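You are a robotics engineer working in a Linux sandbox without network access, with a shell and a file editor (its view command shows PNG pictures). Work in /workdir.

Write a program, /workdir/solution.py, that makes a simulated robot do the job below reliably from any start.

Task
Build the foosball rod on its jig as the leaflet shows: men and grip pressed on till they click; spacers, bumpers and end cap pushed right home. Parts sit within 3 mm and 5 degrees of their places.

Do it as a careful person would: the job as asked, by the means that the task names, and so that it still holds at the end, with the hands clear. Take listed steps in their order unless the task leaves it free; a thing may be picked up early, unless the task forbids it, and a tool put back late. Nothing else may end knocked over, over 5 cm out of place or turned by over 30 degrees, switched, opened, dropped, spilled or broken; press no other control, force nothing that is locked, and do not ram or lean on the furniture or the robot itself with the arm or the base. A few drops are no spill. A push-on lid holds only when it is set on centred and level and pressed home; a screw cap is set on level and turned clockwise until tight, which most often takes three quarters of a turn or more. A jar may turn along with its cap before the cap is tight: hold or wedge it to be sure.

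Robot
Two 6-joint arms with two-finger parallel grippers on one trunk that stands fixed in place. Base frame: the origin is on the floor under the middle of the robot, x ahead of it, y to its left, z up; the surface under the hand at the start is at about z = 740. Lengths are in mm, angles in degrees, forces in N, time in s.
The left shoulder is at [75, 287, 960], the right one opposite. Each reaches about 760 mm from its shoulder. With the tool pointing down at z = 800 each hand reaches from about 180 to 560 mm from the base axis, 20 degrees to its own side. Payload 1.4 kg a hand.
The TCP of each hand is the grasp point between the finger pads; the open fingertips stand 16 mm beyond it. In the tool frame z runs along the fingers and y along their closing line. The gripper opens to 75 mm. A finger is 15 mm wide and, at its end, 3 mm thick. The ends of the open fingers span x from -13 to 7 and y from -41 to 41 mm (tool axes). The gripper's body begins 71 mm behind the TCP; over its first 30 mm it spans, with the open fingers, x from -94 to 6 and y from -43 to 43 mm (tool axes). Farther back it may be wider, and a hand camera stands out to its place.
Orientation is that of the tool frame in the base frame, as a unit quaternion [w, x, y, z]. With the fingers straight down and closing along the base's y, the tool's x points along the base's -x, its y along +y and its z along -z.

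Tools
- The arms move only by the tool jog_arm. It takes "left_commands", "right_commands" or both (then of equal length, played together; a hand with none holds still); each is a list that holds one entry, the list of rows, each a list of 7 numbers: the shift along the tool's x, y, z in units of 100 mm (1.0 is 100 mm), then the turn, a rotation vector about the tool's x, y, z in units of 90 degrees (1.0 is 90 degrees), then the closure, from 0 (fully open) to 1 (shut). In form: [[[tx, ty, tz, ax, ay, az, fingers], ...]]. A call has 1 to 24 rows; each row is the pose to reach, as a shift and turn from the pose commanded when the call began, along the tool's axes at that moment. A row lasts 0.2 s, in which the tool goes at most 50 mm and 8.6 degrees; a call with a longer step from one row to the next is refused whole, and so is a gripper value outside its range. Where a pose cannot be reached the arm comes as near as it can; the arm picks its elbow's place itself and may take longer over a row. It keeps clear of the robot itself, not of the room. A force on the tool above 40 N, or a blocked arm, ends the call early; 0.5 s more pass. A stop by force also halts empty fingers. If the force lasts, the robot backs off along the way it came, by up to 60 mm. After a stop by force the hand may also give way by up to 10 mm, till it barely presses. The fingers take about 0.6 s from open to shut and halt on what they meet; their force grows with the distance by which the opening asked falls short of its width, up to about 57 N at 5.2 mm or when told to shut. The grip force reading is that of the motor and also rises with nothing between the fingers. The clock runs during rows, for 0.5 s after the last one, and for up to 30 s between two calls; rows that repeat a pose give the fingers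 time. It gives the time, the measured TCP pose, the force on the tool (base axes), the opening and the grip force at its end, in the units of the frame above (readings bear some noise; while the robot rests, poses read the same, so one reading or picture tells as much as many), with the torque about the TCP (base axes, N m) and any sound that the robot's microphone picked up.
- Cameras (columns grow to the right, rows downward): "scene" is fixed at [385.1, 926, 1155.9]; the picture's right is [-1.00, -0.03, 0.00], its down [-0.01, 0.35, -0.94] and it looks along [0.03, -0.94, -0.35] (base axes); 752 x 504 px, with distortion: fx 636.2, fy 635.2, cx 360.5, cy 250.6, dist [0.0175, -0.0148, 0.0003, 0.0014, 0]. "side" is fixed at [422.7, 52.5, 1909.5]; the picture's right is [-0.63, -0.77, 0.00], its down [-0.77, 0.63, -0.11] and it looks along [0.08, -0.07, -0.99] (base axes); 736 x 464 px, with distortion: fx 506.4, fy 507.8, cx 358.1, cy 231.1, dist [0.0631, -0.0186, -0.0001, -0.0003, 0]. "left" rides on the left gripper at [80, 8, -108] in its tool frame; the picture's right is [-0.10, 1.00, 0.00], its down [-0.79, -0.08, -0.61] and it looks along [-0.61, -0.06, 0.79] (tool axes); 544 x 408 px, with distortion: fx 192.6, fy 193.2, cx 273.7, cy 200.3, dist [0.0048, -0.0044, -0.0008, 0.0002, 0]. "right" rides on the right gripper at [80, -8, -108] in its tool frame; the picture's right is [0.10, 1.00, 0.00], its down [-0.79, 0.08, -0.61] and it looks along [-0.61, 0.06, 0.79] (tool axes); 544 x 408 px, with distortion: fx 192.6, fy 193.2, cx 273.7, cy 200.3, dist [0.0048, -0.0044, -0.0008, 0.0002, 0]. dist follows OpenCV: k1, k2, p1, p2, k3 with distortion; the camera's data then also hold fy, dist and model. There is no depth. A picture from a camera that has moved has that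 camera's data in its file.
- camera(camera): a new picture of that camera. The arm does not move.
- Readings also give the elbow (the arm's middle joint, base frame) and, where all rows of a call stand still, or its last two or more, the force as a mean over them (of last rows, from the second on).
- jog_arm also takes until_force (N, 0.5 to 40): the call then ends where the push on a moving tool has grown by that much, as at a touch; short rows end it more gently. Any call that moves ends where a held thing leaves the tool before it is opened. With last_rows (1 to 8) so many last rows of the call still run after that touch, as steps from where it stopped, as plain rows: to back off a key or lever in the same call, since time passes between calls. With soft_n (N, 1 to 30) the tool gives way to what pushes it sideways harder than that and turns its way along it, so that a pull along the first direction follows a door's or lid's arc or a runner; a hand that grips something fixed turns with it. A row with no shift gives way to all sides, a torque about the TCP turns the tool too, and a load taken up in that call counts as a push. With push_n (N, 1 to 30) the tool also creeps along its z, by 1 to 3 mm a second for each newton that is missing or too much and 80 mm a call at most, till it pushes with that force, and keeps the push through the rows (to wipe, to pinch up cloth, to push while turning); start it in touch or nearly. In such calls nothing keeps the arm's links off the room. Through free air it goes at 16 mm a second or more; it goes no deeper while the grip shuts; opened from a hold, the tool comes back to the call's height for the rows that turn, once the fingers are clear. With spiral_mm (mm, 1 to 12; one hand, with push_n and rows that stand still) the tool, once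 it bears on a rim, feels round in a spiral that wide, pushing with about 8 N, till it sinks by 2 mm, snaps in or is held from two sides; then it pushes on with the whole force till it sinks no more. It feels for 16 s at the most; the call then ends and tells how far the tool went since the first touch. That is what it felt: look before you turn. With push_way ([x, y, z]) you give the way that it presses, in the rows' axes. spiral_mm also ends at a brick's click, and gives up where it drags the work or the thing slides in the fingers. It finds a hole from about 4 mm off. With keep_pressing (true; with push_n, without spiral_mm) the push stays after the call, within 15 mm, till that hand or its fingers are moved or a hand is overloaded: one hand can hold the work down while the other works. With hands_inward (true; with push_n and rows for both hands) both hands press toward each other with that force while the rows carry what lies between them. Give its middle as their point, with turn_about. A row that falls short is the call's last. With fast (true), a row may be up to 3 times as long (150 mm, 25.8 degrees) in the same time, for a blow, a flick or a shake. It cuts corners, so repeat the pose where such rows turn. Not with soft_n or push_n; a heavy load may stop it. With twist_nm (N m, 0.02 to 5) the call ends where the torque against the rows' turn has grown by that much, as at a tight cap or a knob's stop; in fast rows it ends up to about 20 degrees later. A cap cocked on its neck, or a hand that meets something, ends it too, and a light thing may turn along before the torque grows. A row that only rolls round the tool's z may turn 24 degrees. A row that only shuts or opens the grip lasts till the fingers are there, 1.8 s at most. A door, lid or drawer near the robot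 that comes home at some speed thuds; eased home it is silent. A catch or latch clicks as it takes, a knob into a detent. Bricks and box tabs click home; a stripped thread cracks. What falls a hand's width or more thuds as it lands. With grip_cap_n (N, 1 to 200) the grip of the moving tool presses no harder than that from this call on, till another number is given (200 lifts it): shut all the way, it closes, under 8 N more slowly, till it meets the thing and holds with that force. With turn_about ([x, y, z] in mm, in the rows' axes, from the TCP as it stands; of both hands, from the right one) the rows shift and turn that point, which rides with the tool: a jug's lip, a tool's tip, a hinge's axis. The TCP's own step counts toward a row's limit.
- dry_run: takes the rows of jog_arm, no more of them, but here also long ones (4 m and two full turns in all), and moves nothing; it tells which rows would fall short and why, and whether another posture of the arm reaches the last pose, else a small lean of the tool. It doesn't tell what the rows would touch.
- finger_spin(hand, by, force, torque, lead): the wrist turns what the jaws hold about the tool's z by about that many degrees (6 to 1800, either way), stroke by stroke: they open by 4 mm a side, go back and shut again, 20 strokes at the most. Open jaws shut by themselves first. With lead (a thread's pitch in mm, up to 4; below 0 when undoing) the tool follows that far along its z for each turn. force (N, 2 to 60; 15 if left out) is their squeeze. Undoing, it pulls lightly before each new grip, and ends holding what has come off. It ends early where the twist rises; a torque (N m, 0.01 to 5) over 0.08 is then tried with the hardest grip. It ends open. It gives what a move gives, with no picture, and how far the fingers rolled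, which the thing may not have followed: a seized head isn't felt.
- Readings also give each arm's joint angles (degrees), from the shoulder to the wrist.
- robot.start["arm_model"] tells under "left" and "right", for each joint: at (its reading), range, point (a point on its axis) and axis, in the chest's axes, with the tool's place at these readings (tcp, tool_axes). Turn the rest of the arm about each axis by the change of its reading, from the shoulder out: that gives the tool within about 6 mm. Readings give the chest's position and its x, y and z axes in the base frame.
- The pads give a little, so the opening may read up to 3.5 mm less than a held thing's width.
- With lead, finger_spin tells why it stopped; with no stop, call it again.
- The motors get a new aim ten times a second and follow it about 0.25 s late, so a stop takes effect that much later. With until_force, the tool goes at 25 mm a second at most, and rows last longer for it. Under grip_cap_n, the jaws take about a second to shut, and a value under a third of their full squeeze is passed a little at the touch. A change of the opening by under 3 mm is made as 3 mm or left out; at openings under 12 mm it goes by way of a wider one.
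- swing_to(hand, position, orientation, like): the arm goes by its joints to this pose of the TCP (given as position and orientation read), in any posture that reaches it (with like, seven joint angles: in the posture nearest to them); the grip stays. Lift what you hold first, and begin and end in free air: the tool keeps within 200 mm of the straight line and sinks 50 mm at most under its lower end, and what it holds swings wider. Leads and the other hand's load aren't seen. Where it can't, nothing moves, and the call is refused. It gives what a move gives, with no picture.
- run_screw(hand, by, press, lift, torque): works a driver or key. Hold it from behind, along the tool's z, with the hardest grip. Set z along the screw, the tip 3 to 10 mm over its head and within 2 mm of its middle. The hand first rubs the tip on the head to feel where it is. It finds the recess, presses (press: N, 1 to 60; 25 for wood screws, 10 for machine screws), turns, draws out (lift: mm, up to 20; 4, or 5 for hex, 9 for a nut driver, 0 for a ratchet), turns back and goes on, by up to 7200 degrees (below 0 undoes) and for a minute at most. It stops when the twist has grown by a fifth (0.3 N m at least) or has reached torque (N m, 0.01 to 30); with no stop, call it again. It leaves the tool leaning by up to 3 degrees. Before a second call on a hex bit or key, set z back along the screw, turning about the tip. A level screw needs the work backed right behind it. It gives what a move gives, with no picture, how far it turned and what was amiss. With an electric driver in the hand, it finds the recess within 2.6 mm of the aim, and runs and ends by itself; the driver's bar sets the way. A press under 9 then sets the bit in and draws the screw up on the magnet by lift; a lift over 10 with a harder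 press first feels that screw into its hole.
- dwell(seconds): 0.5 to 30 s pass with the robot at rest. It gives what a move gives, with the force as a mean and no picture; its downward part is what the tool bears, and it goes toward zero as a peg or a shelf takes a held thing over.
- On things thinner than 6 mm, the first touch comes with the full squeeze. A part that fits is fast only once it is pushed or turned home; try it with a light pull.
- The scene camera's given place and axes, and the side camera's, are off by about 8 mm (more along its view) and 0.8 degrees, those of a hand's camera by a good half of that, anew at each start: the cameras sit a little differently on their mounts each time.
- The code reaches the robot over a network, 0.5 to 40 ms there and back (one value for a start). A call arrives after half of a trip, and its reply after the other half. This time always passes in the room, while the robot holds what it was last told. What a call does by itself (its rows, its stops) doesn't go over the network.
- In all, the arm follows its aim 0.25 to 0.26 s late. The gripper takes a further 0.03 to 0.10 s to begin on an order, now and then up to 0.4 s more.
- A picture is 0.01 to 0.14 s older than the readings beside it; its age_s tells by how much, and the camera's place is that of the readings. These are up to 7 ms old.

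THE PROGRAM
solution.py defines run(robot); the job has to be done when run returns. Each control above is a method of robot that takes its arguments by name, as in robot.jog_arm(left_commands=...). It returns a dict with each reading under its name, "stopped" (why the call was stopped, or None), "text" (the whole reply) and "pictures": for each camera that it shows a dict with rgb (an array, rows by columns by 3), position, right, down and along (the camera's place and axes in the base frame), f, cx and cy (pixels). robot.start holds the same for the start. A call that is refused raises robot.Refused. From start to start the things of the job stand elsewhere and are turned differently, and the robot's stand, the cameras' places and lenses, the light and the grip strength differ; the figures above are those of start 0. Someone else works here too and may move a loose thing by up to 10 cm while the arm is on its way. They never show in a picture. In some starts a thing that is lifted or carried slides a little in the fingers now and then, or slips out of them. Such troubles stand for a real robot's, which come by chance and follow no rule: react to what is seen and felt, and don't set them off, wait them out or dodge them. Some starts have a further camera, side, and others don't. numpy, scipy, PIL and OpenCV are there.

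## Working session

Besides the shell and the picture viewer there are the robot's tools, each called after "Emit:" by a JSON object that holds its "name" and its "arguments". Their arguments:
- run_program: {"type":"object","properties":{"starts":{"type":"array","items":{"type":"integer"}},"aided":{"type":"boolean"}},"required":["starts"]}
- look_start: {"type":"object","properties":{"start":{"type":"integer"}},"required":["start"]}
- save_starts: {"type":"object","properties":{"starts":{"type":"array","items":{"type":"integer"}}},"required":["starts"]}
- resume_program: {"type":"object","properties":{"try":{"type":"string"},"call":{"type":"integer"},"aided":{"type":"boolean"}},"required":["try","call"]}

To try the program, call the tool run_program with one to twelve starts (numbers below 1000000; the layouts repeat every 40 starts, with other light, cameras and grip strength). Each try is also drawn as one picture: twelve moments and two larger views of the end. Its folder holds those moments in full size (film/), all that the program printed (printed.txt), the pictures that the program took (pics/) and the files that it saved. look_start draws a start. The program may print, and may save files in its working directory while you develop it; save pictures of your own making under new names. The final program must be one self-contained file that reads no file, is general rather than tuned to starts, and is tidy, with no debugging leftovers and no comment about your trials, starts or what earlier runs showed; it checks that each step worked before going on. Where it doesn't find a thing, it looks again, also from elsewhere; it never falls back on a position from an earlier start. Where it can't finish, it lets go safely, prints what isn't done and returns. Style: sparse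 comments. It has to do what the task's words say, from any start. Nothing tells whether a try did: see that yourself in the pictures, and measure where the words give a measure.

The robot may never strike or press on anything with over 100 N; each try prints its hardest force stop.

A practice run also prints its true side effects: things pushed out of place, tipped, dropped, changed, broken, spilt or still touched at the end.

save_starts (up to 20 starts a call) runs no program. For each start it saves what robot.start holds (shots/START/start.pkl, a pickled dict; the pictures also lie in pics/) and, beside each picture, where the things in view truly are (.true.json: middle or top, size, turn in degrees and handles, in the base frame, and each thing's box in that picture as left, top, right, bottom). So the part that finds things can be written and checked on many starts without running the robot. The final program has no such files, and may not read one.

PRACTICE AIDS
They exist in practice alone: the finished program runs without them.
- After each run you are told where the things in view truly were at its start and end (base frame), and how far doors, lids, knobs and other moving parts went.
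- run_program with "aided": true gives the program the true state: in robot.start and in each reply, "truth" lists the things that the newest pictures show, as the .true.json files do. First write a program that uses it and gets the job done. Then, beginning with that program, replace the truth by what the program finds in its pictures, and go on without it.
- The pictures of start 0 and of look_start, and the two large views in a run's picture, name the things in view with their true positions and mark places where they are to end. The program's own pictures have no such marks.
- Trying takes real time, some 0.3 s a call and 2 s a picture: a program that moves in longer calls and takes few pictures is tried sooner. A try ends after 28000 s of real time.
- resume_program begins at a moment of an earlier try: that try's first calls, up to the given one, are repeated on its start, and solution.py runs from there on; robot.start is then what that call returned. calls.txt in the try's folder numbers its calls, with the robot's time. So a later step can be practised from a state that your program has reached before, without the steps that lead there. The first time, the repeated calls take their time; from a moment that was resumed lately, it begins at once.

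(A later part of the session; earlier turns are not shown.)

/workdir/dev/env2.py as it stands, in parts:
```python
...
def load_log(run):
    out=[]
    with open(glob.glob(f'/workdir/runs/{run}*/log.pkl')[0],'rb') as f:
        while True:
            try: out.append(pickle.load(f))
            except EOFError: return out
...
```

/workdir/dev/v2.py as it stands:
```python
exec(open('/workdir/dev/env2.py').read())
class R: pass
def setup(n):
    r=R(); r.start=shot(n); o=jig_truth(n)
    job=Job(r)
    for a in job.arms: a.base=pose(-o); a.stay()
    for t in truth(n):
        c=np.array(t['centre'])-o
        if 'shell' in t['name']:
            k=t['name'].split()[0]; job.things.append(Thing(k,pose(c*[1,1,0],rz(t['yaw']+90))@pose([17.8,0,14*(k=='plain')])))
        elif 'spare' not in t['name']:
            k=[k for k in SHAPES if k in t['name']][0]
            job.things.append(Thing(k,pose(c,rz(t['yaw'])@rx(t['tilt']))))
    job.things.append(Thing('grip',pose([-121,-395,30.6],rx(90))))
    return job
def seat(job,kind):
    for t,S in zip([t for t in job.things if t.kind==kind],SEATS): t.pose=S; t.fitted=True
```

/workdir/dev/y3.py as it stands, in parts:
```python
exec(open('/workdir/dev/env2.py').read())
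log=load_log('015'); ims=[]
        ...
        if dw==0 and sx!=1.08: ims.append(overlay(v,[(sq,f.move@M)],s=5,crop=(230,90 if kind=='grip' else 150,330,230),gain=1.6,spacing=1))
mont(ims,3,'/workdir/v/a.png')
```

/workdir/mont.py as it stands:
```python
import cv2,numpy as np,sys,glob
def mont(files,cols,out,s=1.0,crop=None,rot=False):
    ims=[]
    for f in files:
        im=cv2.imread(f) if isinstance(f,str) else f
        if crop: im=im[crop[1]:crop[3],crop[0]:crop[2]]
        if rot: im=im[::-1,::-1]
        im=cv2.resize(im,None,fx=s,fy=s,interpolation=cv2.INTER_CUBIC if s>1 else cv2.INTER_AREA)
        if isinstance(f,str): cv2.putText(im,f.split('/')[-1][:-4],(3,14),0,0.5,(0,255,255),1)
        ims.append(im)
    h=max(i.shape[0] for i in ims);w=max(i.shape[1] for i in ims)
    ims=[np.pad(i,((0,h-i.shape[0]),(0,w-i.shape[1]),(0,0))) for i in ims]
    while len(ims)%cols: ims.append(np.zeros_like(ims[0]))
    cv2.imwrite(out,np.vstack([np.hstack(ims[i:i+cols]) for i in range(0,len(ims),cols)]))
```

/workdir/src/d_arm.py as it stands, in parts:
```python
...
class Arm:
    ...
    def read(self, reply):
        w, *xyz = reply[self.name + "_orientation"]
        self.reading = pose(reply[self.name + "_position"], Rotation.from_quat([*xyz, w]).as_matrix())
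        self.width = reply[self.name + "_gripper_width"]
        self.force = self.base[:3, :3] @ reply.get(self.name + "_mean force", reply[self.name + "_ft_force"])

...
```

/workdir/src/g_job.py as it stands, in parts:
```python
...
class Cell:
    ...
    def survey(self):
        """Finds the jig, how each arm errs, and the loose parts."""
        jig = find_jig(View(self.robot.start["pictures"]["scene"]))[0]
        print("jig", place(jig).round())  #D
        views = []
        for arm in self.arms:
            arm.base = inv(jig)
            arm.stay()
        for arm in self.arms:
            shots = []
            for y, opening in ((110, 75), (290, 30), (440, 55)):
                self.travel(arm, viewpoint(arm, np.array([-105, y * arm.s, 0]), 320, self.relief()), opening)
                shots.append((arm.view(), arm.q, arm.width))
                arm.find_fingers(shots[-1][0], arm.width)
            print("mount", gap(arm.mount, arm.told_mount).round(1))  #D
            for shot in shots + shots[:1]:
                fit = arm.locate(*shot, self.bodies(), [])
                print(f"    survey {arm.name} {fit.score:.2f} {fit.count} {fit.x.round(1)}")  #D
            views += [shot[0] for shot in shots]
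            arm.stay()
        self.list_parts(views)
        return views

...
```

```bash
cd /workdir; cat src/h_steps.py; cat dev/z_dev.py dev/env2.py dev/x7.py build.py
```

```text
# ---------------------------------------------------------------- the steps

SEATS = pose(np.c_[0 * NESTS, NESTS, 0 * NESTS + AXIS])
ROD_SEAT = pose([0, 0, AXIS])
ROLLS = np.arange(-10, 66, 5.0)
FLEX = 0.3  # mm a newton by which the readings run ahead of a tool that pushes


class Job(Cell):

    # -------- laying a thing where it can be taken better

    def shell_spots(self, thing):
        """Free places on the table, and the cost of fitting the shell from each."""
        G = GRASPS[thing.kind]
        relief = Relief([*self.bodies([thing]), (ROD, ROD_SEAT)])
        x, y, yaw = grid((-150, -135, -120, -80), np.arange(-440, 441, 20), (0, -20, 20, -45, 45, -75, 75)).T
        spots = pose(np.c_[x, y, 0 * x + 14 * (thing.kind == "plain")], rz(yaw))
        feet = carry(spots, np.r_[thing.shape.hull[::3], thing.shape.middles])
        free = (relief.clearance(feet * [1, 1, 0], 8) > -0.5) & (feet[..., 0].min(1) > -222)
        spots, yaw, tools = spots[free], yaw[free], G.tools[G.final & (G.openings > 40)]
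        seats = SEATS[self.free_seats(thing.kind)]
        onward = np.min([(access(a, spots[:, None] @ tools, relief, 44) + access(a, seats[:, None] @ tools, BARE, 38).min(0)).min(1)
                         for a in self.arms], 0)
        cost = np.minimum(onward, 6) + np.abs(yaw) / 200 + norm(place(spots) - place(thing.pose), axis=1) / 2000
        best = np.argsort(cost)[:200]
        return spots[best], cost[best]

    def tube_spots(self, thing, in_hand, s):
        """Ways to stand the tube in a free cradle, or to lay it on the table, on that side."""
        relief, shape = self.relief(thing), thing.shape
        yaw, lean = grid((-90, 0, 90), np.arange(-40, 53, 15 if abs(in_hand[1, 2]) > 0.7 else 2)).T
        R = rz(yaw) @ ry(-lean) @ DOWN @ pose(R=in_hand)
        flat, level = np.abs(R[:, 2, 2]) > cos(2), np.abs(R[:, 2, 2]) < sin(2)
        options = []
        for x, y in grid((-165, -135), np.arange(-60, 320, 40) * s):
            if relief.clearance(np.array([[x, y, 0]]), int(shape.half) + 30) > -0.5:
                options += [(shifted(M, [x, y, shape.half if down else shape.radius]), 1.5 - down / 2 - y * s / 1000)
                            for M, down in zip(R[flat | level], flat[flat | level])]
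        for x, y, z in [CRADLES[kind] for kind in (("spacer", "bumper") if shape.bore else (thing.kind,))]:
            if relief.clearance(np.array([[x, y * s, 18]]), 18) > -0.5:
                options += [(shifted(M, [x, y * s, z]), 0) for M in R[level & (np.abs(R[:, 1, 2]) > 0.9)]]
        return np.array([M for M, _ in options]).reshape(-1, 4, 4), np.array([cost for _, cost in options])

    def best_spot(self, arm, thing, in_hand, s, spots=None):
        """Where to put the thing, held like that, and the cost."""
        spots, cost = self.tube_spots(thing, in_hand, s) if thing.kind in TUBES else spots or self.shell_spots(thing)
        if not len(spots):
            return None, np.inf
        cost = cost + access(arm, spots @ inv(in_hand), self.relief(thing), 40)
        return spots[cost.argmin()], cost.min()

    def restage(self, thing, s=1):
        G, options = GRASPS[thing.kind], []
        spots = None if thing.kind in TUBES else self.shell_spots(thing)
        for arm in self.arms:
            picks = access(arm, thing.pose @ G.tools, self.relief(thing), G.openings) + G.costs
            for k in np.argsort(picks)[:min(14, np.isfinite(picks).sum())]:
                in_hand = as_gripped(thing.kind, inv(G.tools[k])) if thing.kind in TUBES else inv(G.tools[k])
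                options.append((picks[k] + self.best_spot(arm, thing, in_hand, s, spots)[1], arm, k))
        cost, arm, k = min(options, key=lambda o: o[0], default=(np.inf, None, None))
        if not np.isfinite(cost):
            raise Trouble(f"the {thing.kind} lies where it can't be taken")
        print(f"restage {thing.kind} at {place(thing.pose).round()} {arm.name} grasp {k} cost {cost:.1f}")  #D
        self.pick(arm, thing, G.tools[k], G.openings[k])
        self.set_aside(arm, s)

    def set_aside(self, arm, s):
        spot, cost = self.best_spot(arm, arm.held, arm.in_hand, s)
        if not np.isfinite(cost):
            raise Trouble(f"there is no place to put the {arm.held.kind}")
        print("    stage at", place(spot), rotvec(spot).round(), cost)  #D
        self.put_down(arm, spot)

    # -------- shells

    def free_seats(self, kind):
        taken = [t.pose[1, 3] for t in self.things if t.kind == kind and t.fitted]
        return [j for j, y in enumerate(NESTS) if all(abs(y - other) > 50 for other in taken)]

    def fit_shell(self, kind):
        """Fits the shell that costs least, or else lays one where it can be taken for fitting."""
        G, free, shells = GRASPS[kind], self.free_seats(kind), self.loose(kind)
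        if not shells:
            raise Trouble(f"a {kind} shell wasn't found")
        picks = {(t, arm): access(arm, t.pose @ G.tools, self.relief(t), G.openings) + G.costs for t in shells for arm in self.arms}
        fits = {arm: np.where(G.final, access(arm, SEATS[free][:, None] @ G.tools, BARE, 38), np.inf) for arm in self.arms}
        table = np.array([np.min([(picks[t, arm] + fits[arm]).min(1) for arm in self.arms], 0) for t in shells])
        rows, columns = linear_sum_assignment(np.minimum(table, 4))
        i, j = min(zip(rows, columns), key=lambda pair: table[pair])
        if table[i, j] >= 4:
            return self.restage(min(shells, key=lambda t: min(picks[t, arm].min() for arm in self.arms)))
        thing = shells[i]
        arm = min(self.arms, key=lambda a: (picks[thing, a] + fits[a][j]).min())
        k = (picks[thing, arm] + fits[arm][j]).argmin()
        print(f"{kind} at {place(thing.pose)[:2].round()} {angle(*thing.pose[:2, 0]):.0f} {arm.name} grasp {k} -> {free[j]}")  #D
        self.pick(arm, thing, G.tools[k], G.openings[k])
        self.seat_shell(arm, SEATS[free[j]])

    def seat_shell(self, arm, seat):
        thing, plain = arm.held, arm.held.kind == "plain"
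        self.travel(arm, shifted(seat @ inv(arm.in_hand), EZ * 22))
        self.look(arm, SLIP)
        over = shifted(seat, EZ * (7 if plain else 9))
        for attempt in range(3):
            arm.slide(over @ inv(arm.in_hand), 6)
            for _ in range(3):
                settle({arm: over @ inv(arm.in_hand)}, (0.6, 0.6, 2.5), 4)
                self.look(arm)
                print("    over", gap(thing.pose, over).round(1))  #D
                if norm(gap(thing.pose, over)[:2]) < 0.8:
                    break
            tool = seat @ inv(arm.in_hand)
            way = arm.way(tool, 2.5)
            t = np.arange(14)
            wobble = np.c_[cos(t * 60), sin(t * 60), 0 * t] * (np.minimum(t, 13 - t).clip(0, 3) * (0.5 + 0.3 * attempt))[:, None]
            arm.follow(way + [tool] * 14, np.outer(np.r_[np.zeros(len(way)), np.full(14, 2.0)], -EZ),
                       np.r_[np.zeros((len(way), 6)), arm.inch(wobble)])
            self.look(arm)
            miss = gap(thing.pose, seat)
            print("    down", miss.round(1), arm.force.round(1))  #D
            if abs(miss[2]) < 1.5 and norm(miss[3:5]) < 4 if plain else self.snap(arm, tool):
                break
        else:
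            if not plain:
                raise Trouble("a striped shell doesn't click")
        self.let_go(arm)
        self.refind(thing, self.look(arm), spread(1.5, 2))
        miss = gap(thing.pose, seat)
        print("    left at", miss.round(1))  #D
        thing.fitted = not plain or (norm(miss[:2]) < 2.2 and abs(miss[2]) < 1.6 and norm(miss[3:]) < 3.5)
        if thing.fitted:
            thing.pose = shifted(seat, miss[:3].clip(-1, 1) * [1, 1, 0])

    def snap(self, arm, tool):
        """Presses harder and harder till the halves click."""
        for force in (12, 17, 22, 27, 32):
            reply = arm.follow([tool] * 2, -EZ * force)
            print("    press", force, arm.force.round(1))  #D
            if clicked(reply) or reply["stopped"]:
                break
        arm.follow([tool] * 2)
        return clicked(reply)

    # -------- the rod

    def rod_grasp(self, arm):
        y, lean, tilt, side = grid(np.r_[180, 330:450:20], np.arange(0, 76, 5), (-30, -15, 0, 15), (1, -1)).T
        grasps = pose(np.outer(y * arm.s, EY), ry(-lean) @ rz(90 * arm.s * side) @ DOWN @ ry(tilt)) @ pose([0, 0, -3])
        relief = self.relief(self.rod)
        cost = sum(access(arm, M @ grasps, relief, 34) for M in (self.rod.pose, ROD_SEAT))
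        cost += (lean + np.abs(tilt)) / 60 + 0.4 * (y > 180) + 0.3 * (side < 0)
        print("rod grasp", arm.name, [v[cost.argmin()] for v in (y, lean, tilt, side, cost)])  #D
        if not np.isfinite(cost.min()):
            raise Trouble("the rod is out of reach")
        return grasps[cost.argmin()]

    def look_at_rod(self):
        views = [self.look(arm) for arm in self.arms]
        if self.arms[0].held:
            poses = [arm.tool @ arm.in_hand for arm in self.arms]
            ys = [inv(arm.in_hand)[1, 3] for arm in self.arms]
            a, b = (carry(M, EY * y) for M, y in zip(poses, ys))
            y, x = unit(a - b), unit(np.cross(a - b, poses[0][:3, 2] + poses[1][:3, 2]))
            self.rod.pose = pose((a + b - y * sum(ys)) / 2, np.c_[x, y, np.cross(x, y)])
        fit = Fit(views, [self.rod.body], place(self.rod.pose), spread((1, 1.5, 1), (0.2, 0.7, 0.2)), self.bodies([self.rod]))
        self.rod.pose = fit.move @ self.rod.pose
        print(f"    rod {fit.score:.2f} {fit.count} {fit.x.round(1)} at {gap(self.rod.pose, ROD_SEAT).round(1)}")  #D
        for arm in self.arms:
            arm.in_hand = inv(arm.tool) @ self.rod.pose
        return gap(self.rod.pose, ROD_SEAT)

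    def holding(self, M):
        """The poses of both hands that put the rod at M."""
        return {arm: M @ inv(arm.in_hand) for arm in self.arms}

    def bear(self, load):
        for arm in self.arms:
            arm.load = load

    def fit_rod(self):
        for thing in self.loose():
            x, y, _ = carry(thing.pose, thing.shape.hull).T
            if x.min() < 22 and x.max() > -22 and np.abs(y).min() < ROD_END + 70:
                return self.restage(thing, np.sign(y.mean()))
        grasps = {arm: self.rod_grasp(arm) for arm in self.arms}
        for arm, grasp in grasps.items():
            self.travel(arm, shifted(self.rod.pose @ grasp @ pose([0, 0, -25]), EZ * 25), 34)
        self.look_at_rod()
        move({arm: self.rod.pose @ grasp @ pose([0, 0, -22]) for arm, grasp in grasps.items()})
        self.look_at_rod()
        goals = {arm: self.rod.pose @ grasp for arm, grasp in grasps.items()}
        move(goals, 6)
        settle(goals, 1.2, 3)
        grip(self.arms, 0)
        print("    gripped", [(a.width, a.force) for a in self.arms])  #D
        if not all(11 < arm.width < 20 for arm in self.arms):
            raise Trouble("the jaws missed the rod")
        for arm in self.arms:
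            arm.held, arm.in_hand = self.rod, inv(arm.tool) @ self.rod.pose
        self.bear(2.5)
        height = max(self.rod.pose[2, 3] + 20, 80)
        move(self.holding(shifted(self.rod.pose, EZ * (height - self.rod.pose[2, 3]))), 10)
        move(self.holding(pose([0, 0, height])), 12)
        self.look_at_rod()
        for attempt in range(3):
            self.bear(2.5)
            over = shifted(ROD_SEAT, EZ * 10)
            move(self.holding(over), 6)
            for _ in range(4):
                settle(self.holding(over), (0.7, 0.7, 2), 3)
                miss = self.look_at_rod()
                if norm(miss[:2]) < 0.8 and abs(miss[4]) < 3 and abs(miss[5]) < 0.2:
                    break
            move(self.holding(ROD_SEAT), 2.5)
            self.bear(0)
            t = np.arange(16)
            wobble = np.c_[0.5 * cos(t * 90), sin(t * 45), 0 * t] * (np.minimum(t, 15 - t).clip(0, 2) * (1 + 0.7 * attempt))[:, None]
            play({arm: arm.orders([M] * 16, -2 * EZ) + arm.inch(wobble) for arm, M in self.holding(ROD_SEAT).items()})
            if rod_is_in(self.look_at_rod()):
                break
        self.release_rod()
        self.rod.fitted = rod_is_in(self.look_at_rod())
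        if self.rod.fitted:
            self.rod.pose = ROD_SEAT

    def release_rod(self):
        for arm in self.arms:
            arm.stay()
            arm.held, arm.load = None, 0
        move({arm: arm.goal for arm in self.arms})
        grip(self.arms, 34)
        move({arm: arm.goal @ pose([0, 0, -35]) for arm in self.arms}, 8)

    # -------- rings, cap and grip

    def threading(self, arm, kind, in_hand):
        """The best roll of the hand about the rod for putting on a tube that is held like that, and the cost."""
        start = ROD_END + SHAPES[kind].half
        ys = np.array([start + 25, HOMES[kind] if goes_home(kind, in_hand) else start - 50])
        cost = access(arm, on_rod(arm.s, ys[:, None], ROLLS) @ inv(in_hand), BARE, 36).sum(0) + np.abs(ROLLS) / 60
        return ROLLS[cost.argmin()], cost.min()

    def fit_tube(self, kind, arm):
        """Puts a tube on that arm's end of the rod, or else lays it where it can be taken for that."""
        G, s = GRASPS[kind], arm.s
        thing = min(self.loose(kind), key=lambda t: norm(place(t.pose) - [-100, 400 * s, 0]) - 300 * t.threaded(s), default=None)
        if thing is None:
            raise Trouble(f"a {kind} wasn't found")
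        if thing.threaded(s):
            tool = G.tools[0]
            roll = self.threading(arm, kind, inv(tool))[0]
            thing.pose = on_rod(s, abs(thing.pose[1, 3]), roll)
            self.take(arm, thing, tool, G.openings[0])
        else:
            picks = np.where(G.final, access(arm, thing.pose @ G.tools, self.relief(thing), G.openings) + G.costs, np.inf)
            cost, k = min(((picks[k] + self.threading(arm, kind, as_gripped(kind, inv(G.tools[k])))[1], k)
                           for k in np.argsort(picks)[:12]))
            if cost > 6:
                return self.restage(thing, s)
            print(f"{kind} at {place(thing.pose).round()} {thing.pose[:3, 2].round(2)} {arm.name} grasp {k} cost {cost:.1f}")  #D
            self.pick(arm, thing, G.tools[k], G.openings[k])
            roll = self.thread(arm)
        home = goes_home(kind, arm.in_hand)
        done = self.drive(arm, roll, HOMES[kind] if home else ROD_END - 40, home)
        y = s * carry(arm.tool, place(arm.in_hand))[1]
        self.let_go(arm)
        thing.pose = on_rod(s, y, roll)
        self.refind(thing, self.look(arm), spread((0.5, 4, 0.5), 1))
        print("    left at", place(thing.pose).round(1), done)  #D
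        thing.fitted = done and abs(s * thing.pose[1, 3] - HOMES[kind]) < 3.5
        if thing.fitted:
            thing.pose = on_rod(s, s * thing.pose[1, 3], 0)

    def thread(self, arm):
        """Feels the held tube onto the rod's end. Returns the hand's roll."""
        thing, s = arm.held, arm.s
        start = ROD_END + thing.shape.half
        roll, cost = self.threading(arm, thing.kind, arm.in_hand)
        if not np.isfinite(cost):
            raise Trouble(f"the {thing.kind} sits badly in the hand")
        self.travel(arm, on_rod(s, start + 22, roll) @ inv(arm.in_hand))
        print("    TRUE", true_of(arm, thing.kind, place(thing.pose)))  #D
        for attempt, rise in enumerate((0, -2.5, 2.5, 0)):
            self.look(arm, SLIP)
            before = on_rod(s, start + 5, roll) @ pose([rise, 0, 0])
            for _ in range(3):
                mouth = carry(arm.in_hand, EZ * thing.shape.half)
                settle({arm: before @ inv(arm.in_hand)}, (0.7, 1.5, 0.7), 3, mouth)
                self.look(arm)
                miss = carry(thing.pose, EZ * thing.shape.half) - carry(before, EZ * thing.shape.half)
                print("    before", miss.round(1), thing.pose[:3, 2].round(2))  #D
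                if norm(miss[::2]) < 0.9:
                    break
            print("    TRUE", true_of(arm, thing.kind, place(thing.pose)))  #D
            tool = before @ inv(arm.in_hand)

            def depth():
                return ROD_END - s * carry(arm.tool, mouth)[1] - FLEX * max(s * arm.force[1], 0)

            t = np.arange(24)
            radius = np.clip((t - 5) / 12, 0, 1) * np.clip((23 - t) / 2, 0, 1)
            wobble = np.c_[3.2 * sin(t * 60) * radius, 2.2 * cos(t * 48) * radius, np.minimum(2.5 * t + 2.5, 15)] @ before[:3, :3].T
            arm.follow([tool] * 24, wobble=arm.inch(wobble, mouth))
            print("    search", round(depth(), 1), (carry(arm.tool, mouth) - [0, 0, AXIS])[::2].round(1), arm.force, true_of(arm, thing.kind, place(thing.pose)))  #D
            for force in (3, 5, 7, 9, 11, 13) if thing.kind != "spacer" else ():
                if depth() > 6:
                    break
                arm.follow([tool] * 3, -s * EY * force, arm.inch(wobble[-1], mouth))
                print("    enter", force, round(depth(), 1), arm.force, arm.width, true_of(arm, thing.kind, place(thing.pose)))  #D
            if depth() > 6:
                arm.stay()
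                return roll
            arm.slide(shifted(tool, s * EY * 8), 5)
        raise Trouble(f"the {thing.kind} doesn't go on the rod")

    def drive(self, arm, roll, end, firmly):
        """Pushes the held tube along the rod to the end, and firmly against it. Tells whether that went as it should."""
        kind, s, centre = arm.held.kind, arm.s, place(arm.in_hand)
        arm.grip(0)
        # The rod guides the tube, so the hand keeps its own line.
        line, push, stroke = shifted(arm.tool, -EY * carry(arm.tool, centre)[1]), 0.0, 12
        sliding, most = 0.0, 6 if kind == "spacer" else 25

        def left():
            return s * carry(arm.tool, centre)[1] - end + FLEX * max(s * arm.force[1], 0)

        for _ in range(45):
            before = left()
            if before < 5 and not firmly:
                break
            stroke = min(stroke, max(before, 5))
            goal = shifted(line, EY * (carry(arm.tool, centre)[1] - s * stroke))
            reply = arm.follow([*arm.way(goal, 8), goal], -s * EY * push)
            print("    drive", round(push, 1), round(stroke), round(left(), 1), gap(arm.tool, goal)[[0, 2, 3, 4, 5]].round(1), arm.force, arm.width, true_of(arm, kind, carry(arm.tool, centre)))  #D
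            self.still_held(arm)
            if clicked(reply) or reply["stopped"]:
                break
            if before - left() > stroke / 2 and before > 6:
                sliding = push = max(s * arm.force[1] - 1, 0)
                stroke = min(2 * stroke, 45)
            elif push >= (min(sliding + 10, most) if left() < 5 and kind == "bumper" else most):
                break
            else:
                push, stroke = min(push + 3, most), 8
        goal = shifted(line, EY * (carry(arm.tool, centre)[1] + s * FLEX * push))
        arm.follow([goal] * 2)
        return firmly and (kind != "grip" or clicked(reply))

    # -------- the whole

    def steps(self):
        """The leaflet's steps, each as its name, a test of whether it is done, and a piece of work toward that."""
        def shells(kind):
            return f"the {kind} shells", lambda: not self.free_seats(kind), lambda: self.fit_shell(kind)

        def tube(kind, arm):
            return (f"the {arm.name} {kind}", lambda: any(t.kind == kind and t.fitted and t.threaded(arm.s) for t in self.things),
                    lambda: self.fit_tube(kind, arm))

        left, right = self.arms
        return [shells("plain"), ("the rod", lambda: self.rod.fitted, self.fit_rod), shells("striped"), tube("spacer", left),
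                tube("spacer", right), tube("bumper", left), tube("bumper", right), tube("cap", left), tube("grip", right)]

    def back_off(self):
        """After a trouble: puts down what is held and lifts the hands."""
        if self.arms[0].held is self.rod:
            self.release_rod()
        for arm in self.arms:
            arm.stay()
            if arm.held and arm.width < 5:
                arm.held = None
            if arm.held:
                self.set_aside(arm, arm.s)
            else:
                arm.grip(max(arm.opening, 40))
                arm.slide(shifted(arm.goal, upward(arm.goal) * 40))

    def build(self):
        troubles = 0
        for name, done, work in self.steps():
            for _ in range(24):
                if done():
                    break
                checkpoint(self)  #D
                try:
                    work()
                except Trouble as trouble:
                    print(f"Trouble with {name}: {trouble}.")
                    troubles += 1
                    if troubles > 3:
                        raise
                    self.back_off()
                    self.take_stock()
            else:
                raise Trouble(f"{name} took too many tries")


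def clicked(reply):
    return any(line.startswith("heard") and ("snap" in line or "click" in line) for line in reply["text"].splitlines())


def rod_is_in(miss):
    return norm(miss[:2]) < 2.5 and abs(miss[2]) + 4.2 * abs(miss[3]) < 2 and abs(miss[5]) < 0.5


def goes_home(kind, in_hand):
    """Whether the hand, holding the tube like that, stays clear of the rod and the men all the way."""
    return not SHAPES[kind].bore or -6 < angle(*in_hand[::2, 2]) < 26


def run(robot):
    job = Job(robot)
    try:
        job.survey()
        if job.missing():
            job.take_stock()
        job.build()
    except Trouble as trouble:
        print(f"Stopped: {trouble}. Not done:", ", ".join(name for name, done, _ in job.steps() if not done()))
    checkpoint(job)  #D
    for arm in job.arms:
        job.park(arm)


# ---- dev only: recorder and checkpoints
import pickle as _pk, time as _time, os as _os, traceback as _tb
np.set_printoptions(precision=2, suppress=True, linewidth=200)
_print = print
_LOG = None
def print(*a, **k):
    global _LOG
    if _LOG is None: _LOG = open('log.txt', 'w')
    _print(*a, **k, file=_LOG, flush=True)
    if a and str(a[0]).startswith(('Trouble', 'Stopped', '== end', 'Traceback')): _print(*[str(x)[-300:] for x in a])
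class Recorder:
    def __init__(self, robot):
        self._r, self.start, self.n, self.t = robot, robot.start, 0, 0
        self.Refused = robot.Refused
        self.f = open('log.pkl', 'wb'); _pk.dump(('start', {}, dict(robot.start)), self.f)
    def __getattr__(self, name):
        if name.startswith('_'): raise AttributeError(name)
        def call(**kw):
            self.n += 1
            r = getattr(self._r, name)(**kw)
            _pk.dump((name, kw, dict(r)), self.f); self.f.flush()
            self.t = r.get('time', self.t)
            for line in r['text'].split('\n'):
                if 'heard' in line: print('    HEARD', self.n, line[:120])
            if name == 'camera': print(f'    [pic {self.n}]', end='')
            return r
        return call
REC = None
class _P(_pk.Pickler):
    def persistent_id(self, o):
        if isinstance(o, Recorder): return 'robot'
        if isinstance(o, Shape): return [k for k in SHAPES if SHAPES[k] is o][0]
        if isinstance(o, type) and o.__name__ in ('Job', 'Arm', 'Thing', 'View'): return 'C' + o.__name__
class _U(_pk.Unpickler):
    def persistent_load(self, k):
        return REC if k == 'robot' else globals()[k[1:]] if k[0] == 'C' else SHAPES[k]
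def checkpoint(job, _=None):
    if REC is None: return
    print(f'== checkpoint {REC.n} t={REC.t} cpu={_time.process_time():.0f}')
    with open(f'cp{REC.n}.pkl', 'wb') as f: _P(f).dump(job)
def restore(path):
    job = _U(open(path, 'rb')).load()
    for a in job.arms:
        if not hasattr(a, 'asked'): a.asked, a.heading = a.solve(a.goal)[0], np.zeros(6)
    return job
_run = run
def run(robot):
    global REC
    REC = Recorder(robot)
    try:
        (globals().get('experiment') or _run)(REC)
    except Exception:
        print(_tb.format_exc()[-1500:])
    print(f'== end {REC.n} t={REC.t} cpu={_time.process_time():.0f}')
def true_of(arm, word, near=None):
    if 'truth' not in REC.start and not AIDED: return ''
    r = REC.camera(camera=arm.name)
    things = r.get('truth') or []
    if isinstance(things, dict): things = things.get('things', [])
    J = JIG_AT if JIG_AT is not None else place(inv(arm.base))
    return [(np.array(t['centre']) - J, t['tilt']) for t in things if word in t['name'] and (near is None or norm(np.array(t['centre']) - J - near) < 90)]
AIDED, JIG_AT = False, None
import glob as _g
for _f in sorted(_g.glob('/workdir/src/[a-y]_*.py')):
    exec(compile(open(_f).read(),_f,'exec'))
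import pickle,json,glob,time,sys,os
sys.path.insert(0,'/workdir')
from mont import mont
np.set_printoptions(precision=2,suppress=True,linewidth=170)
def overlay(view,bodies,others=(),s=2,crop=None,most=4000,spacing=1.5,gain=1):
    im=cv2.resize(np.ascontiguousarray(np.clip(view.rgb[...,::-1]*float(gain),0,255).astype(np.uint8)),None,fx=s,fy=s,interpolation=cv2.INTER_CUBIC)
    if bodies:
        e=Edges(view,bodies,others,spacing=spacing,most=most)
        for (u,v),sd in zip(e.uv,e.sides):
            x,y=int(round((u+.5)*s-.5)),int(round((v+.5)*s-.5))
            im[y:y+1+(s>2.5),x:x+1+(s>2.5)]=(255,255,0) if sd.max()<=1 else (0,255,0)
    if crop: im=im[int(crop[1]*s):int(crop[3]*s),int(crop[0]*s):int(crop[2]*s)]
    return im
def truth(start):
    out={}
    for f in glob.glob(f'/workdir/shots/{start%40}/pics/*.true.json'):
        for t in json.load(open(f))['things']: out[(t['name'],tuple(t['centre']))]=t
    return list(out.values())
def jig_truth(start):
    rod=[t for t in truth(start) if 'spare' in t['name']][0]['centre']
    return np.array([rod[0]-84,rod[1],740])
def shot(n): return pickle.load(open(f'/workdir/shots/{n}/start.pkl','rb'))
def load_log(run):
    out=[]
    with open(glob.glob(f'/workdir/runs/{run}*/log.pkl')[0],'rb') as f:
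        while True:
            try: out.append(pickle.load(f))
            except EOFError: return out
class Replay:
    """Feeds recorded replies; motion calls skip to the last motion before the next picture."""
    class Refused(Exception): pass
    def __init__(self,log,at=0): self.log,self.n,self.start=log,at,log[0][2]
    def camera(self,camera):
        self.n+=1
        while self.log[self.n][0]!='camera': self.n+=1
        return self.log[self.n][2]
    def jog_arm(self,**k):
        if self.log[self.n+1][0]!='camera': self.n+=1
        m=self.n
        while self.log[m][0]=='camera': m-=1
        return self.log[m][2]
def checkpoint(*a): pass
def tube_errors(things,n):
    out=[]
    for t in things:
        if t.kind in ('spacer','bumper','cap'):
            u=min((u for u in truth(n) if t.kind in u['name']),key=lambda u:norm(u['centre']-jig_truth(n)-place(t.pose)))
            out.append(f"{t.kind[0]}{(place(t.pose)+jig_truth(n)-u['centre']).round()} {np.degrees(np.arccos(abs(t.pose[2,2]))):.0f}/{min(u['tilt'],180-u['tilt'])}")
    return ' '.join(out)
import pickle as _pk
class _U(_pk.Unpickler):
    def persistent_load(self, k): return None if k == 'robot' else globals()[k[1:]] if k[0] == 'C' else SHAPES[k]
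    def find_class(self,m,n): return globals()[n] if n in ('Job','Arm','Thing','View','Relief') else super().find_class(m,n)
def restore(run,n): return _U(open(glob.glob(f'/workdir/runs/{run}*/cp{n}.pkl')[0],'rb')).load()
def experiment(robot):
    job=Job(robot); job.survey(); checkpoint(job)
    for arm in job.arms:
        for yaw in (-80*arm.s,0,80*arm.s):
            job.travel(arm,viewpoint(arm,np.array([-155,400*arm.s,15]),190,job.relief(),(yaw,)),75)
            job.look(arm); checkpoint(job)
import sys,glob,re
src=''.join(open(f).read() for f in sorted(glob.glob('/workdir/src/[a-y]_*.py')))
if sys.argv[1:]==['final']:
    src=''.join(l for l in src.splitlines(True) if not l.rstrip().endswith('#D'))
else:
    src+=open('/workdir/dev/z_dev.py').read()
    for f in sys.argv[1:]: src+='\n'+open(f).read()
compile(src,'solution.py','exec')
open('/workdir/solution.py','w').write(src); print(len(src.splitlines()),'lines')
```

```bash
cd /workdir; ls runs | tail -30; ls runs/018_start2; cat runs/018_start2/log.txt | cut -c1-220; cat mont.py; cat dev/y1.py
```

```text
003_start28
004_start28
005_start28
006_start24
007_start24
007_start27
008_start13
008_start24
009_start24
009_start3
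010_start24
011_start24
012_start24
013_start24
014_start24
015_start24
016_start24
017_start24
018_start19
018_start2
018_start21
018_start27
018_start29
018_start36
018_start4
018_start8
calls.txt
cp13.pkl
cp15.pkl
cp17.pkl
cp19.pkl
cp21.pkl
cp23.pkl
cp25.pkl
film
film.png
log.pkl
log.txt
pics
printed.txt
solution.py
jig [608. -88. 735.]
    travel [-0.   0.4 -1.3  0.3 -0.   0.2]
    [pic 3]    travel [ 1.1 -0.5  0.8 -0.1 -0.3  0.3]
    [pic 5]    travel [-3.4 -0.9 -2.3  0.2  0.4  0.1]
    [pic 7]mount [ 3.7 -1.5 -1.7 -0.3  0.1 -0.5]
    survey left 0.53 900 [-10.7   9.1   4.7  -4.2   2.9   3.1]
    survey left 0.57 900 [ 0.   0.8 -1.6  0.8 -0.1  0.1]
    survey left 0.60 900 [ 0.1  0.5 -0.3  0.  -0.  -0. ]
    survey left 0.53 900 [ 0.2  0.2  0.2 -0.1  0.1 -0.1]
    travel [-0.8 -0.4 -1.5 -0.1  0.5  0.2]
    [pic 9]    travel [-0.8 -0.6 -0.5  0.1  0.2 -0.2]
    [pic 11]    travel [-1.1  1.1  0.7  0.1  0.2  0.2]
    [pic 13]mount [-4.8 -0.   5.9 -0.5  0.1 -0.3]
    survey right 0.56 900 [-10.6  10.    6.   -0.2   3.4  -3.6]
    survey right 0.53 900 [ 1.9 -3.4 -0.2 -0.4 -0.   0.1]
    survey right 0.51 900 [ 0.3  0.4  1.3 -0.1 -0.2  0. ]
    survey right 0.56 900 [-0.1  0.4  0.2 -0.   0.  -0.1]
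   shell plain [-147.5  282.5] 72 match 0.87 fit 0.64 409 [-0.7  0.4  1.  -1.2 -0.5 -2.5]
   shell plain [-192.5  170. ] 180 match 0.86 fit 0.64 505 [-1.1  1.5  0.3 -0.9 -0.1  0.1]
   shell plain [-125.   102.5] 0 match 0.84 fit 0.63 366 [-0.9 -0.6  0.4 -1.   1.  -0.3]
   shell striped [-152.5 -227.5] 6 match 0.83 fit 0.65 482 [ 0.6  0.4  1.6 -0.9  1.   0.6]
   shell striped [-135. -165.] 0 match 0.81 fit 0.65 476 [1.1 0.6 0.3 0.1 0.7 0.1]
   shell plain [-137.5   25. ] 18 match 0.81 fit 0.67 413 [-1.9 -0.9 -0.2 -0.6  0.3  0.7]
   shell plain [-25. 445.] 228 match 0.79 fit 0.58 246 [-4.9 -4.8 -0.4 -0.3 -0.4  3.5]
   shell striped [-127.5 -115. ] 0 match 0.75 fit 0.64 449 [-0.5 -0.4  1.3  0.5  0.1 -0.6]
   shell striped [-127.5  -50. ] 0 match 0.73 fit 0.60 436 [ 2.1 -0.  -0.  -1.2  0.7 -1.8]
   shell striped [  -5. -440.] 120 match 0.56 fit 0.51 273 [ 4.8  0.4 -0.6  0.3 -0.3 -1. ]
   tube [-120. -380.   26.] [('grip', array([-120., -396.,   31.]), array([ 0.1, -1. , -0.1]), 0.42)]
   tube [-188. -520.   26.] [('spacer', array([-189., -518.,   43.]), array([-0.6, -0.5, -0.6]), 0.81)]
   tube [-160. -516.   26.] [('spacer', array([-162., -518.,   42.]), array([-0.9,  0.3,  0.3]), 0.81)]
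   tube [-120.  396.   26.] [('bumper', array([-121.,  395.,   27.]), array([-0.9, -0. , -0.3]), 0.77), ('cap', array([-121.,  395.,   27.]), array([-0.4, -0. ,  0.9]), 0.76)]
   tube [-128.  432.   26.] [('bumper', array([-122.,  435.,   15.]), array([ 0.6, -0.8,  0. ]), 0.54)]
   tube [-164. -400.   26.] [('bumper', array([-155., -397.,   20.]), array([-0.2,  1. , -0.1]), 0.49)]
missing []
== checkpoint 13 t=21.2 cpu=7
    travel [ 0.6  0.1 -0.1 -0.   0.2  0.2]
    [pic 15]    look left 0.55 695 [-2.2 -0.4  0.4 -0.   1.1  0. ] sd [0.24 0.26 0.49]
== checkpoint 15 t=28.9 cpu=8
    travel [-0.3  0.2 -1.2 -0.3  0.2 -0.2]
    [pic 17]    look left 0.62 900 [0.3 0.6 0.6 0.1 0.2 0.1] sd [0.22 0.23 0.44]
== checkpoint 17 t=32.6 cpu=8
    travel [ 0.8  0.2  0.4 -0.   0.1 -0.1]
    [pic 19]    look left 0.60 581 [1.7 0.6 0.2 0.1 0.2 0.2] sd [0.2  0.32 0.43]
== checkpoint 19 t=36.4 cpu=8
    travel [ 2.4  0.5  2.3 -0.3 -0.4  0.1]
    [pic 21]    look right 0.45 643 [ 0.  -0.7 -0.3  0.1  0.9 -0.1] sd [0.33 0.33 0.59]
== checkpoint 21 t=40.5 cpu=8
    travel [ 0.3  0.1 -1.1 -0.1 -0.  -0.1]
    [pic 23]    look right 0.54 900 [ 0.9 -1.5  1.7 -0.2  0.1 -0.1] sd [0.21 0.26 0.46]
== checkpoint 23 t=44.3 cpu=8
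    travel [0.8 0.2 0.1 0.  0.  0.1]
    [pic 25]    look right 0.48 508 [-0.5 -0.5  0.7  0.2 -0.  -0. ] sd [0.26 0.33 0.51]
== checkpoint 25 t=48.0 cpu=8
== end 25 t=48.0 cpu=8
import cv2,numpy as np,sys,glob
def mont(files,cols,out,s=1.0,crop=None,rot=False):
    ims=[]
    for f in files:
        im=cv2.imread(f) if isinstance(f,str) else f
        if crop: im=im[crop[1]:crop[3],crop[0]:crop[2]]
        if rot: im=im[::-1,::-1]
        im=cv2.resize(im,None,fx=s,fy=s,interpolation=cv2.INTER_CUBIC if s>1 else cv2.INTER_AREA)
        if isinstance(f,str): cv2.putText(im,f.split('/')[-1][:-4],(3,14),0,0.5,(0,255,255),1)
        ims.append(im)
    h=max(i.shape[0] for i in ims);w=max(i.shape[1] for i in ims)
    ims=[np.pad(i,((0,h-i.shape[0]),(0,w-i.shape[1]),(0,0))) for i in ims]
    while len(ims)%cols: ims.append(np.zeros_like(ims[0]))
    cv2.imwrite(out,np.vstack([np.hstack(ims[i:i+cols]) for i in range(0,len(ims),cols)]))
exec(open('/workdir/dev/v2.py').read())
for n in range(40):
    o=jig_truth(n); s=''
    for t in sorted(truth(n),key=lambda t:(t['name'],t['centre'][1])):
        if 'shell' in t['name'] or 'spare' in t['name']: continue
        c=np.array(t['centre'])-o
        k=[k for k in SHAPES if k in t['name']][0]
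        tl=min(t['tilt'],180-t['tilt'])
        s+=f" {k[0]}({c[0]:.0f},{c[1]:.0f},{c[2]:.0f})t{tl:.0f}y{(t['yaw']+90)%180-90:.0f}"
    print(n,int(o[0]),int(o[1]),s)
print(truth(24)[0])
```

```bash
cd /workdir; cat > dev/a1.py <<'E'
exec(open('/workdir/dev/env2.py').read())
ims=[]
for n in map(int,sys.argv[1:]):
    log=load_log(f'018_start{n}/'[:-1] if n>9 else f'018_start{n}')
    log=[]
    with open(f'/workdir/runs/018_start{n}/log.pkl','rb') as f:
        while True:
            try: log.append(pickle.load(f))
            except EOFError: break
    for k in (15,17,19,21,23,25):
        name,kw,r=log[k]
        im=r['pictures'][kw['camera']]['rgb'][...,::-1][20:300,110:440].copy()
        cv2.putText(im,f'{n}:{k}',(3,14),0,0.5,(0,255,255),1)
        ims.append(im)
mont(ims,6,'/workdir/v/a.png',1.0)
E
python3 dev/a1.py 2 4 8 19; python3 dev/y1.py | cut -c1-200 | head -41
```

```text
0 595 -30  r(-185,-420,29)t90y24 r(-185,420,29)t90y-28 r(-121,395,28)t90y-90 s(-150,-382,17)t90y-14 s(-181,381,18)t90y-8
1 545 120  r(-185,-420,29)t90y24 r(-185,420,29)t90y-28 r(-121,395,28)t90y-90 s(-185,-365,29)t90y0 s(-185,365,29)t90y0
2 595 -80  r(-157,-398,18)t90y11 r(-123,435,18)t90y35 r(-121,395,28)t90y-90 s(-185,-365,29)t90y0 s(-152,395,9)t0y78
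3 645 -30  r(-150,-428,18)t90y0 r(-185,416,29)t90y-43 r(-121,395,28)t90y-90 s(-185,-365,29)t90y0 s(-185,365,29)t90y0
4 495 -80  r(-188,-415,30)t80y-22 r(-175,378,20)t37y-78 r(-121,395,28)t90y-90 s(-185,-365,29)t90y0 s(-157,360,17)t90y18
5 595 20  r(-185,-420,29)t90y24 r(-201,391,13)t15y68 r(-121,395,28)t90y-90 s(-185,-365,29)t90y0 s(-185,365,29)t90y0
6 645 -30  r(-187,-428,31)t81y-51 r(-136,424,18)t90y0 r(-121,395,28)t90y-90 s(-185,-360,29)t90y1 s(-181,383,18)t90y-4
7 645 -30  r(-185,-420,29)t90y24 r(-185,420,29)t90y-28 r(-121,397,28)t90y0 s(-168,-383,18)t90y-7 s(-185,365,29)t90y0
8 545 120  r(-188,-458,14)t90y-66 r(-145,420,18)t90y-8 r(-121,395,28)t90y-90 s(-185,-365,29)t90y0 s(-181,390,9)t0y-79
9 645 -80  r(-185,-420,29)t90y24 r(-185,420,29)t90y-28 r(-121,395,28)t90y-90 s(-185,-365,29)t90y0 s(-179,383,18)t90y18
10 645 70  r(-185,-420,29)t90y24 r(-156,436,14)t0y40 r(-121,395,28)t90y-90 s(-185,-365,29)t90y0 s(-185,365,29)t90y0
11 545 20  r(-185,-420,29)t90y24 r(-185,420,29)t90y-28 r(-121,395,28)t90y-90 s(-180,-381,18)t90y5 s(-172,381,18)t90y0
12 545 -80  r(-185,-420,29)t90y24 r(-185,420,29)t90y-28 r(-121,395,28)t90y-90 s(-172,-380,18)t90y13 s(-185,365,29)t90y0
13 595 -30  r(-185,-420,29)t90y24 r(-185,420,29)t90y-28 r(-121,395,28)t90y-90 s(-185,-365,29)t90y0 s(-185,365,29)t90y0
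14 545 120  r(-185,-420,29)t90y24 r(-185,429,29)t90y-1 r(-121,395,28)t90y-90 s(-183,-386,18)t90y-5 s(-185,365,29)t90y0
15 595 -30  r(-185,-420,29)t90y24 r(-145,424,18)t90y-23 r(-121,395,28)t90y-9 s(-185,-365,29)t90y0 s(-152,359,18)t90y-4
16 595 20  r(-185,-420,29)t90y24 r(-145,423,18)t90y-18 r(-121,395,28)t90y-2 s(-167,-382,18)t90y0 s(-181,381,18)t90y6
17 645 -80  r(-186,-422,29)t90y0 r(-184,387,21)t39y-89 r(-121,395,28)t90y-90 s(-185,-365,29)t90y0 s(-185,365,29)t90y0
18 645 -80  r(-182,-388,21)t40y89 r(-145,399,18)t90y-1 r(-121,395,28)t90y-41 s(-185,-365,29)t90y0 s(-185,365,29)t90y0
19 645 -30  r(-185,-388,17)t13y-88 r(-185,420,29)t90y-28 r(-160,384,16)t90y7 s(-185,-365,29)t90y0 s(-185,365,29)t90y0
20 595 70  r(-185,-420,29)t90y24 r(-143,426,18)t90y3 r(-121,395,28)t90y-3 s(-174,-382,18)t90y11 s(-185,365,29)t90y0
21 595 -30  r(-179,-389,21)t43y-81 r(-145,396,18)t90y2 r(-121,395,28)t90y-5 s(-185,-365,29)t90y0 s(-185,365,29)t90y0
22 595 120  r(-184,-433,30)t78y-46 r(-154,421,18)t90y-20 r(-121,395,28)t90y1 s(-185,-365,29)t90y0 s(-167,385,18)t90y-3
23 495 20  r(-185,-420,29)t90y24 r(-185,420,29)t90y-28 r(-121,395,28)t90y-90 s(-185,-367,29)t89y61 s(-185,367,29)t90y0
24 545 20  r(-185,-420,29)t90y24 r(-185,428,29)t89y-38 r(-121,395,28)t90y-90 s(-185,-365,29)t90y0 s(-185,365,29)t90y0
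25 495 20  r(-185,-420,29)t90y24 r(-185,420,29)t90y-28 r(-121,395,28)t90y-90 s(-156,-413,9)t0y-37 s(-185,365,29)t90y0
26 495 70  r(-185,-420,29)t90y24 r(-185,420,29)t90y-28 r(-121,395,28)t90y-90 s(-163,-386,18)t90y-16 s(-185,365,29)t90y0
27 545 20  r(-184,-388,17)t13y-75 r(-77,438,14)t90y4 r(-144,382,16)t90y-3 s(-185,-365,29)t90y0 s(-185,365,29)t90y0
28 495 -80  r(-149,-429,18)t20y23 r(-160,402,18)t90y-36 r(-121,395,28)t90y0 s(-185,-365,29)t90y0 s(-185,365,29)t90y0
29 645 120  r(-185,-420,29)t90y24 r(-185,400,28)t76y-83 r(-121,395,28)t90y-90 s(-185,-365,29)t90y0 s(-185,365,29)t90y0
30 545 70  r(-185,-420,29)t90y24 r(-169,391,18)t90y-8 r(-121,395,28)t90y-90 s(-169,-382,18)t90y16 s(-184,363,29)t85y-41
31 545 -80  r(-183,-389,20)t35y82 r(-185,401,29)t80y-88 r(-121,395,28)t90y-90 s(-185,-365,29)t90y0 s(-185,365,29)t90y0
32 645 -80  r(-185,-420,29)t90y24 r(-185,420,29)t90y-28 r(-121,395,28)t90y-90 s(-183,-381,18)t90y0 s(-185,365,29)t90y0
33 695 -80  r(-185,-420,29)t90y24 r(-154,402,18)t90y-3 r(-121,395,28)t90y-90 s(-185,-370,29)t90y7 s(-185,365,29)t90y0
34 545 -30  r(-151,-402,18)t90y14 r(-185,430,29)t90y-59 r(-121,395,28)t90y-90 s(-185,-365,29)t90y0 s(-185,365,29)t90y0
35 595 20  r(-183,-424,30)t84y25 r(-156,397,18)t90y-15 r(-121,395,28)t90y-90 s(-177,-383,18)t90y3 s(-185,360,29)t90y0
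36 595 -80  r(-185,-420,29)t90y24 r(-185,420,29)t90y-28 r(-121,395,28)t90y-90 s(-149,-384,18)t90y3 s(-179,376,17)t47y52
37 595 20  r(-185,-420,29)t90y24 r(-124,426,18)t90y0 r(-121,395,28)t90y-90 s(-177,-388,18)t90y-9 s(-185,365,29)t90y0
38 595 -30  r(-180,-394,18)t90y0 r(-185,420,29)t90y-28 r(-121,395,28)t90y-90 s(-185,-365,29)t90y0 s(-163,383,18)t90y-1
39 545 70  r(-185,-420,29)t90y24 r(-185,388,17)t13y-89 r(-121,395,28)t90y-90 s(-185,-365,29)t90y0 s(-185,365,29)t90y0
{'name': 'plain man shell', 'centre': [349.0, 551.0, 747.0], 'size': [30.0, 116.0, 14.0], 'yaw': 161.0, 'tilt': 0, 'foot_top_z': [740.0, 754.0], 'box': [466, 109, 521, 139]}
```

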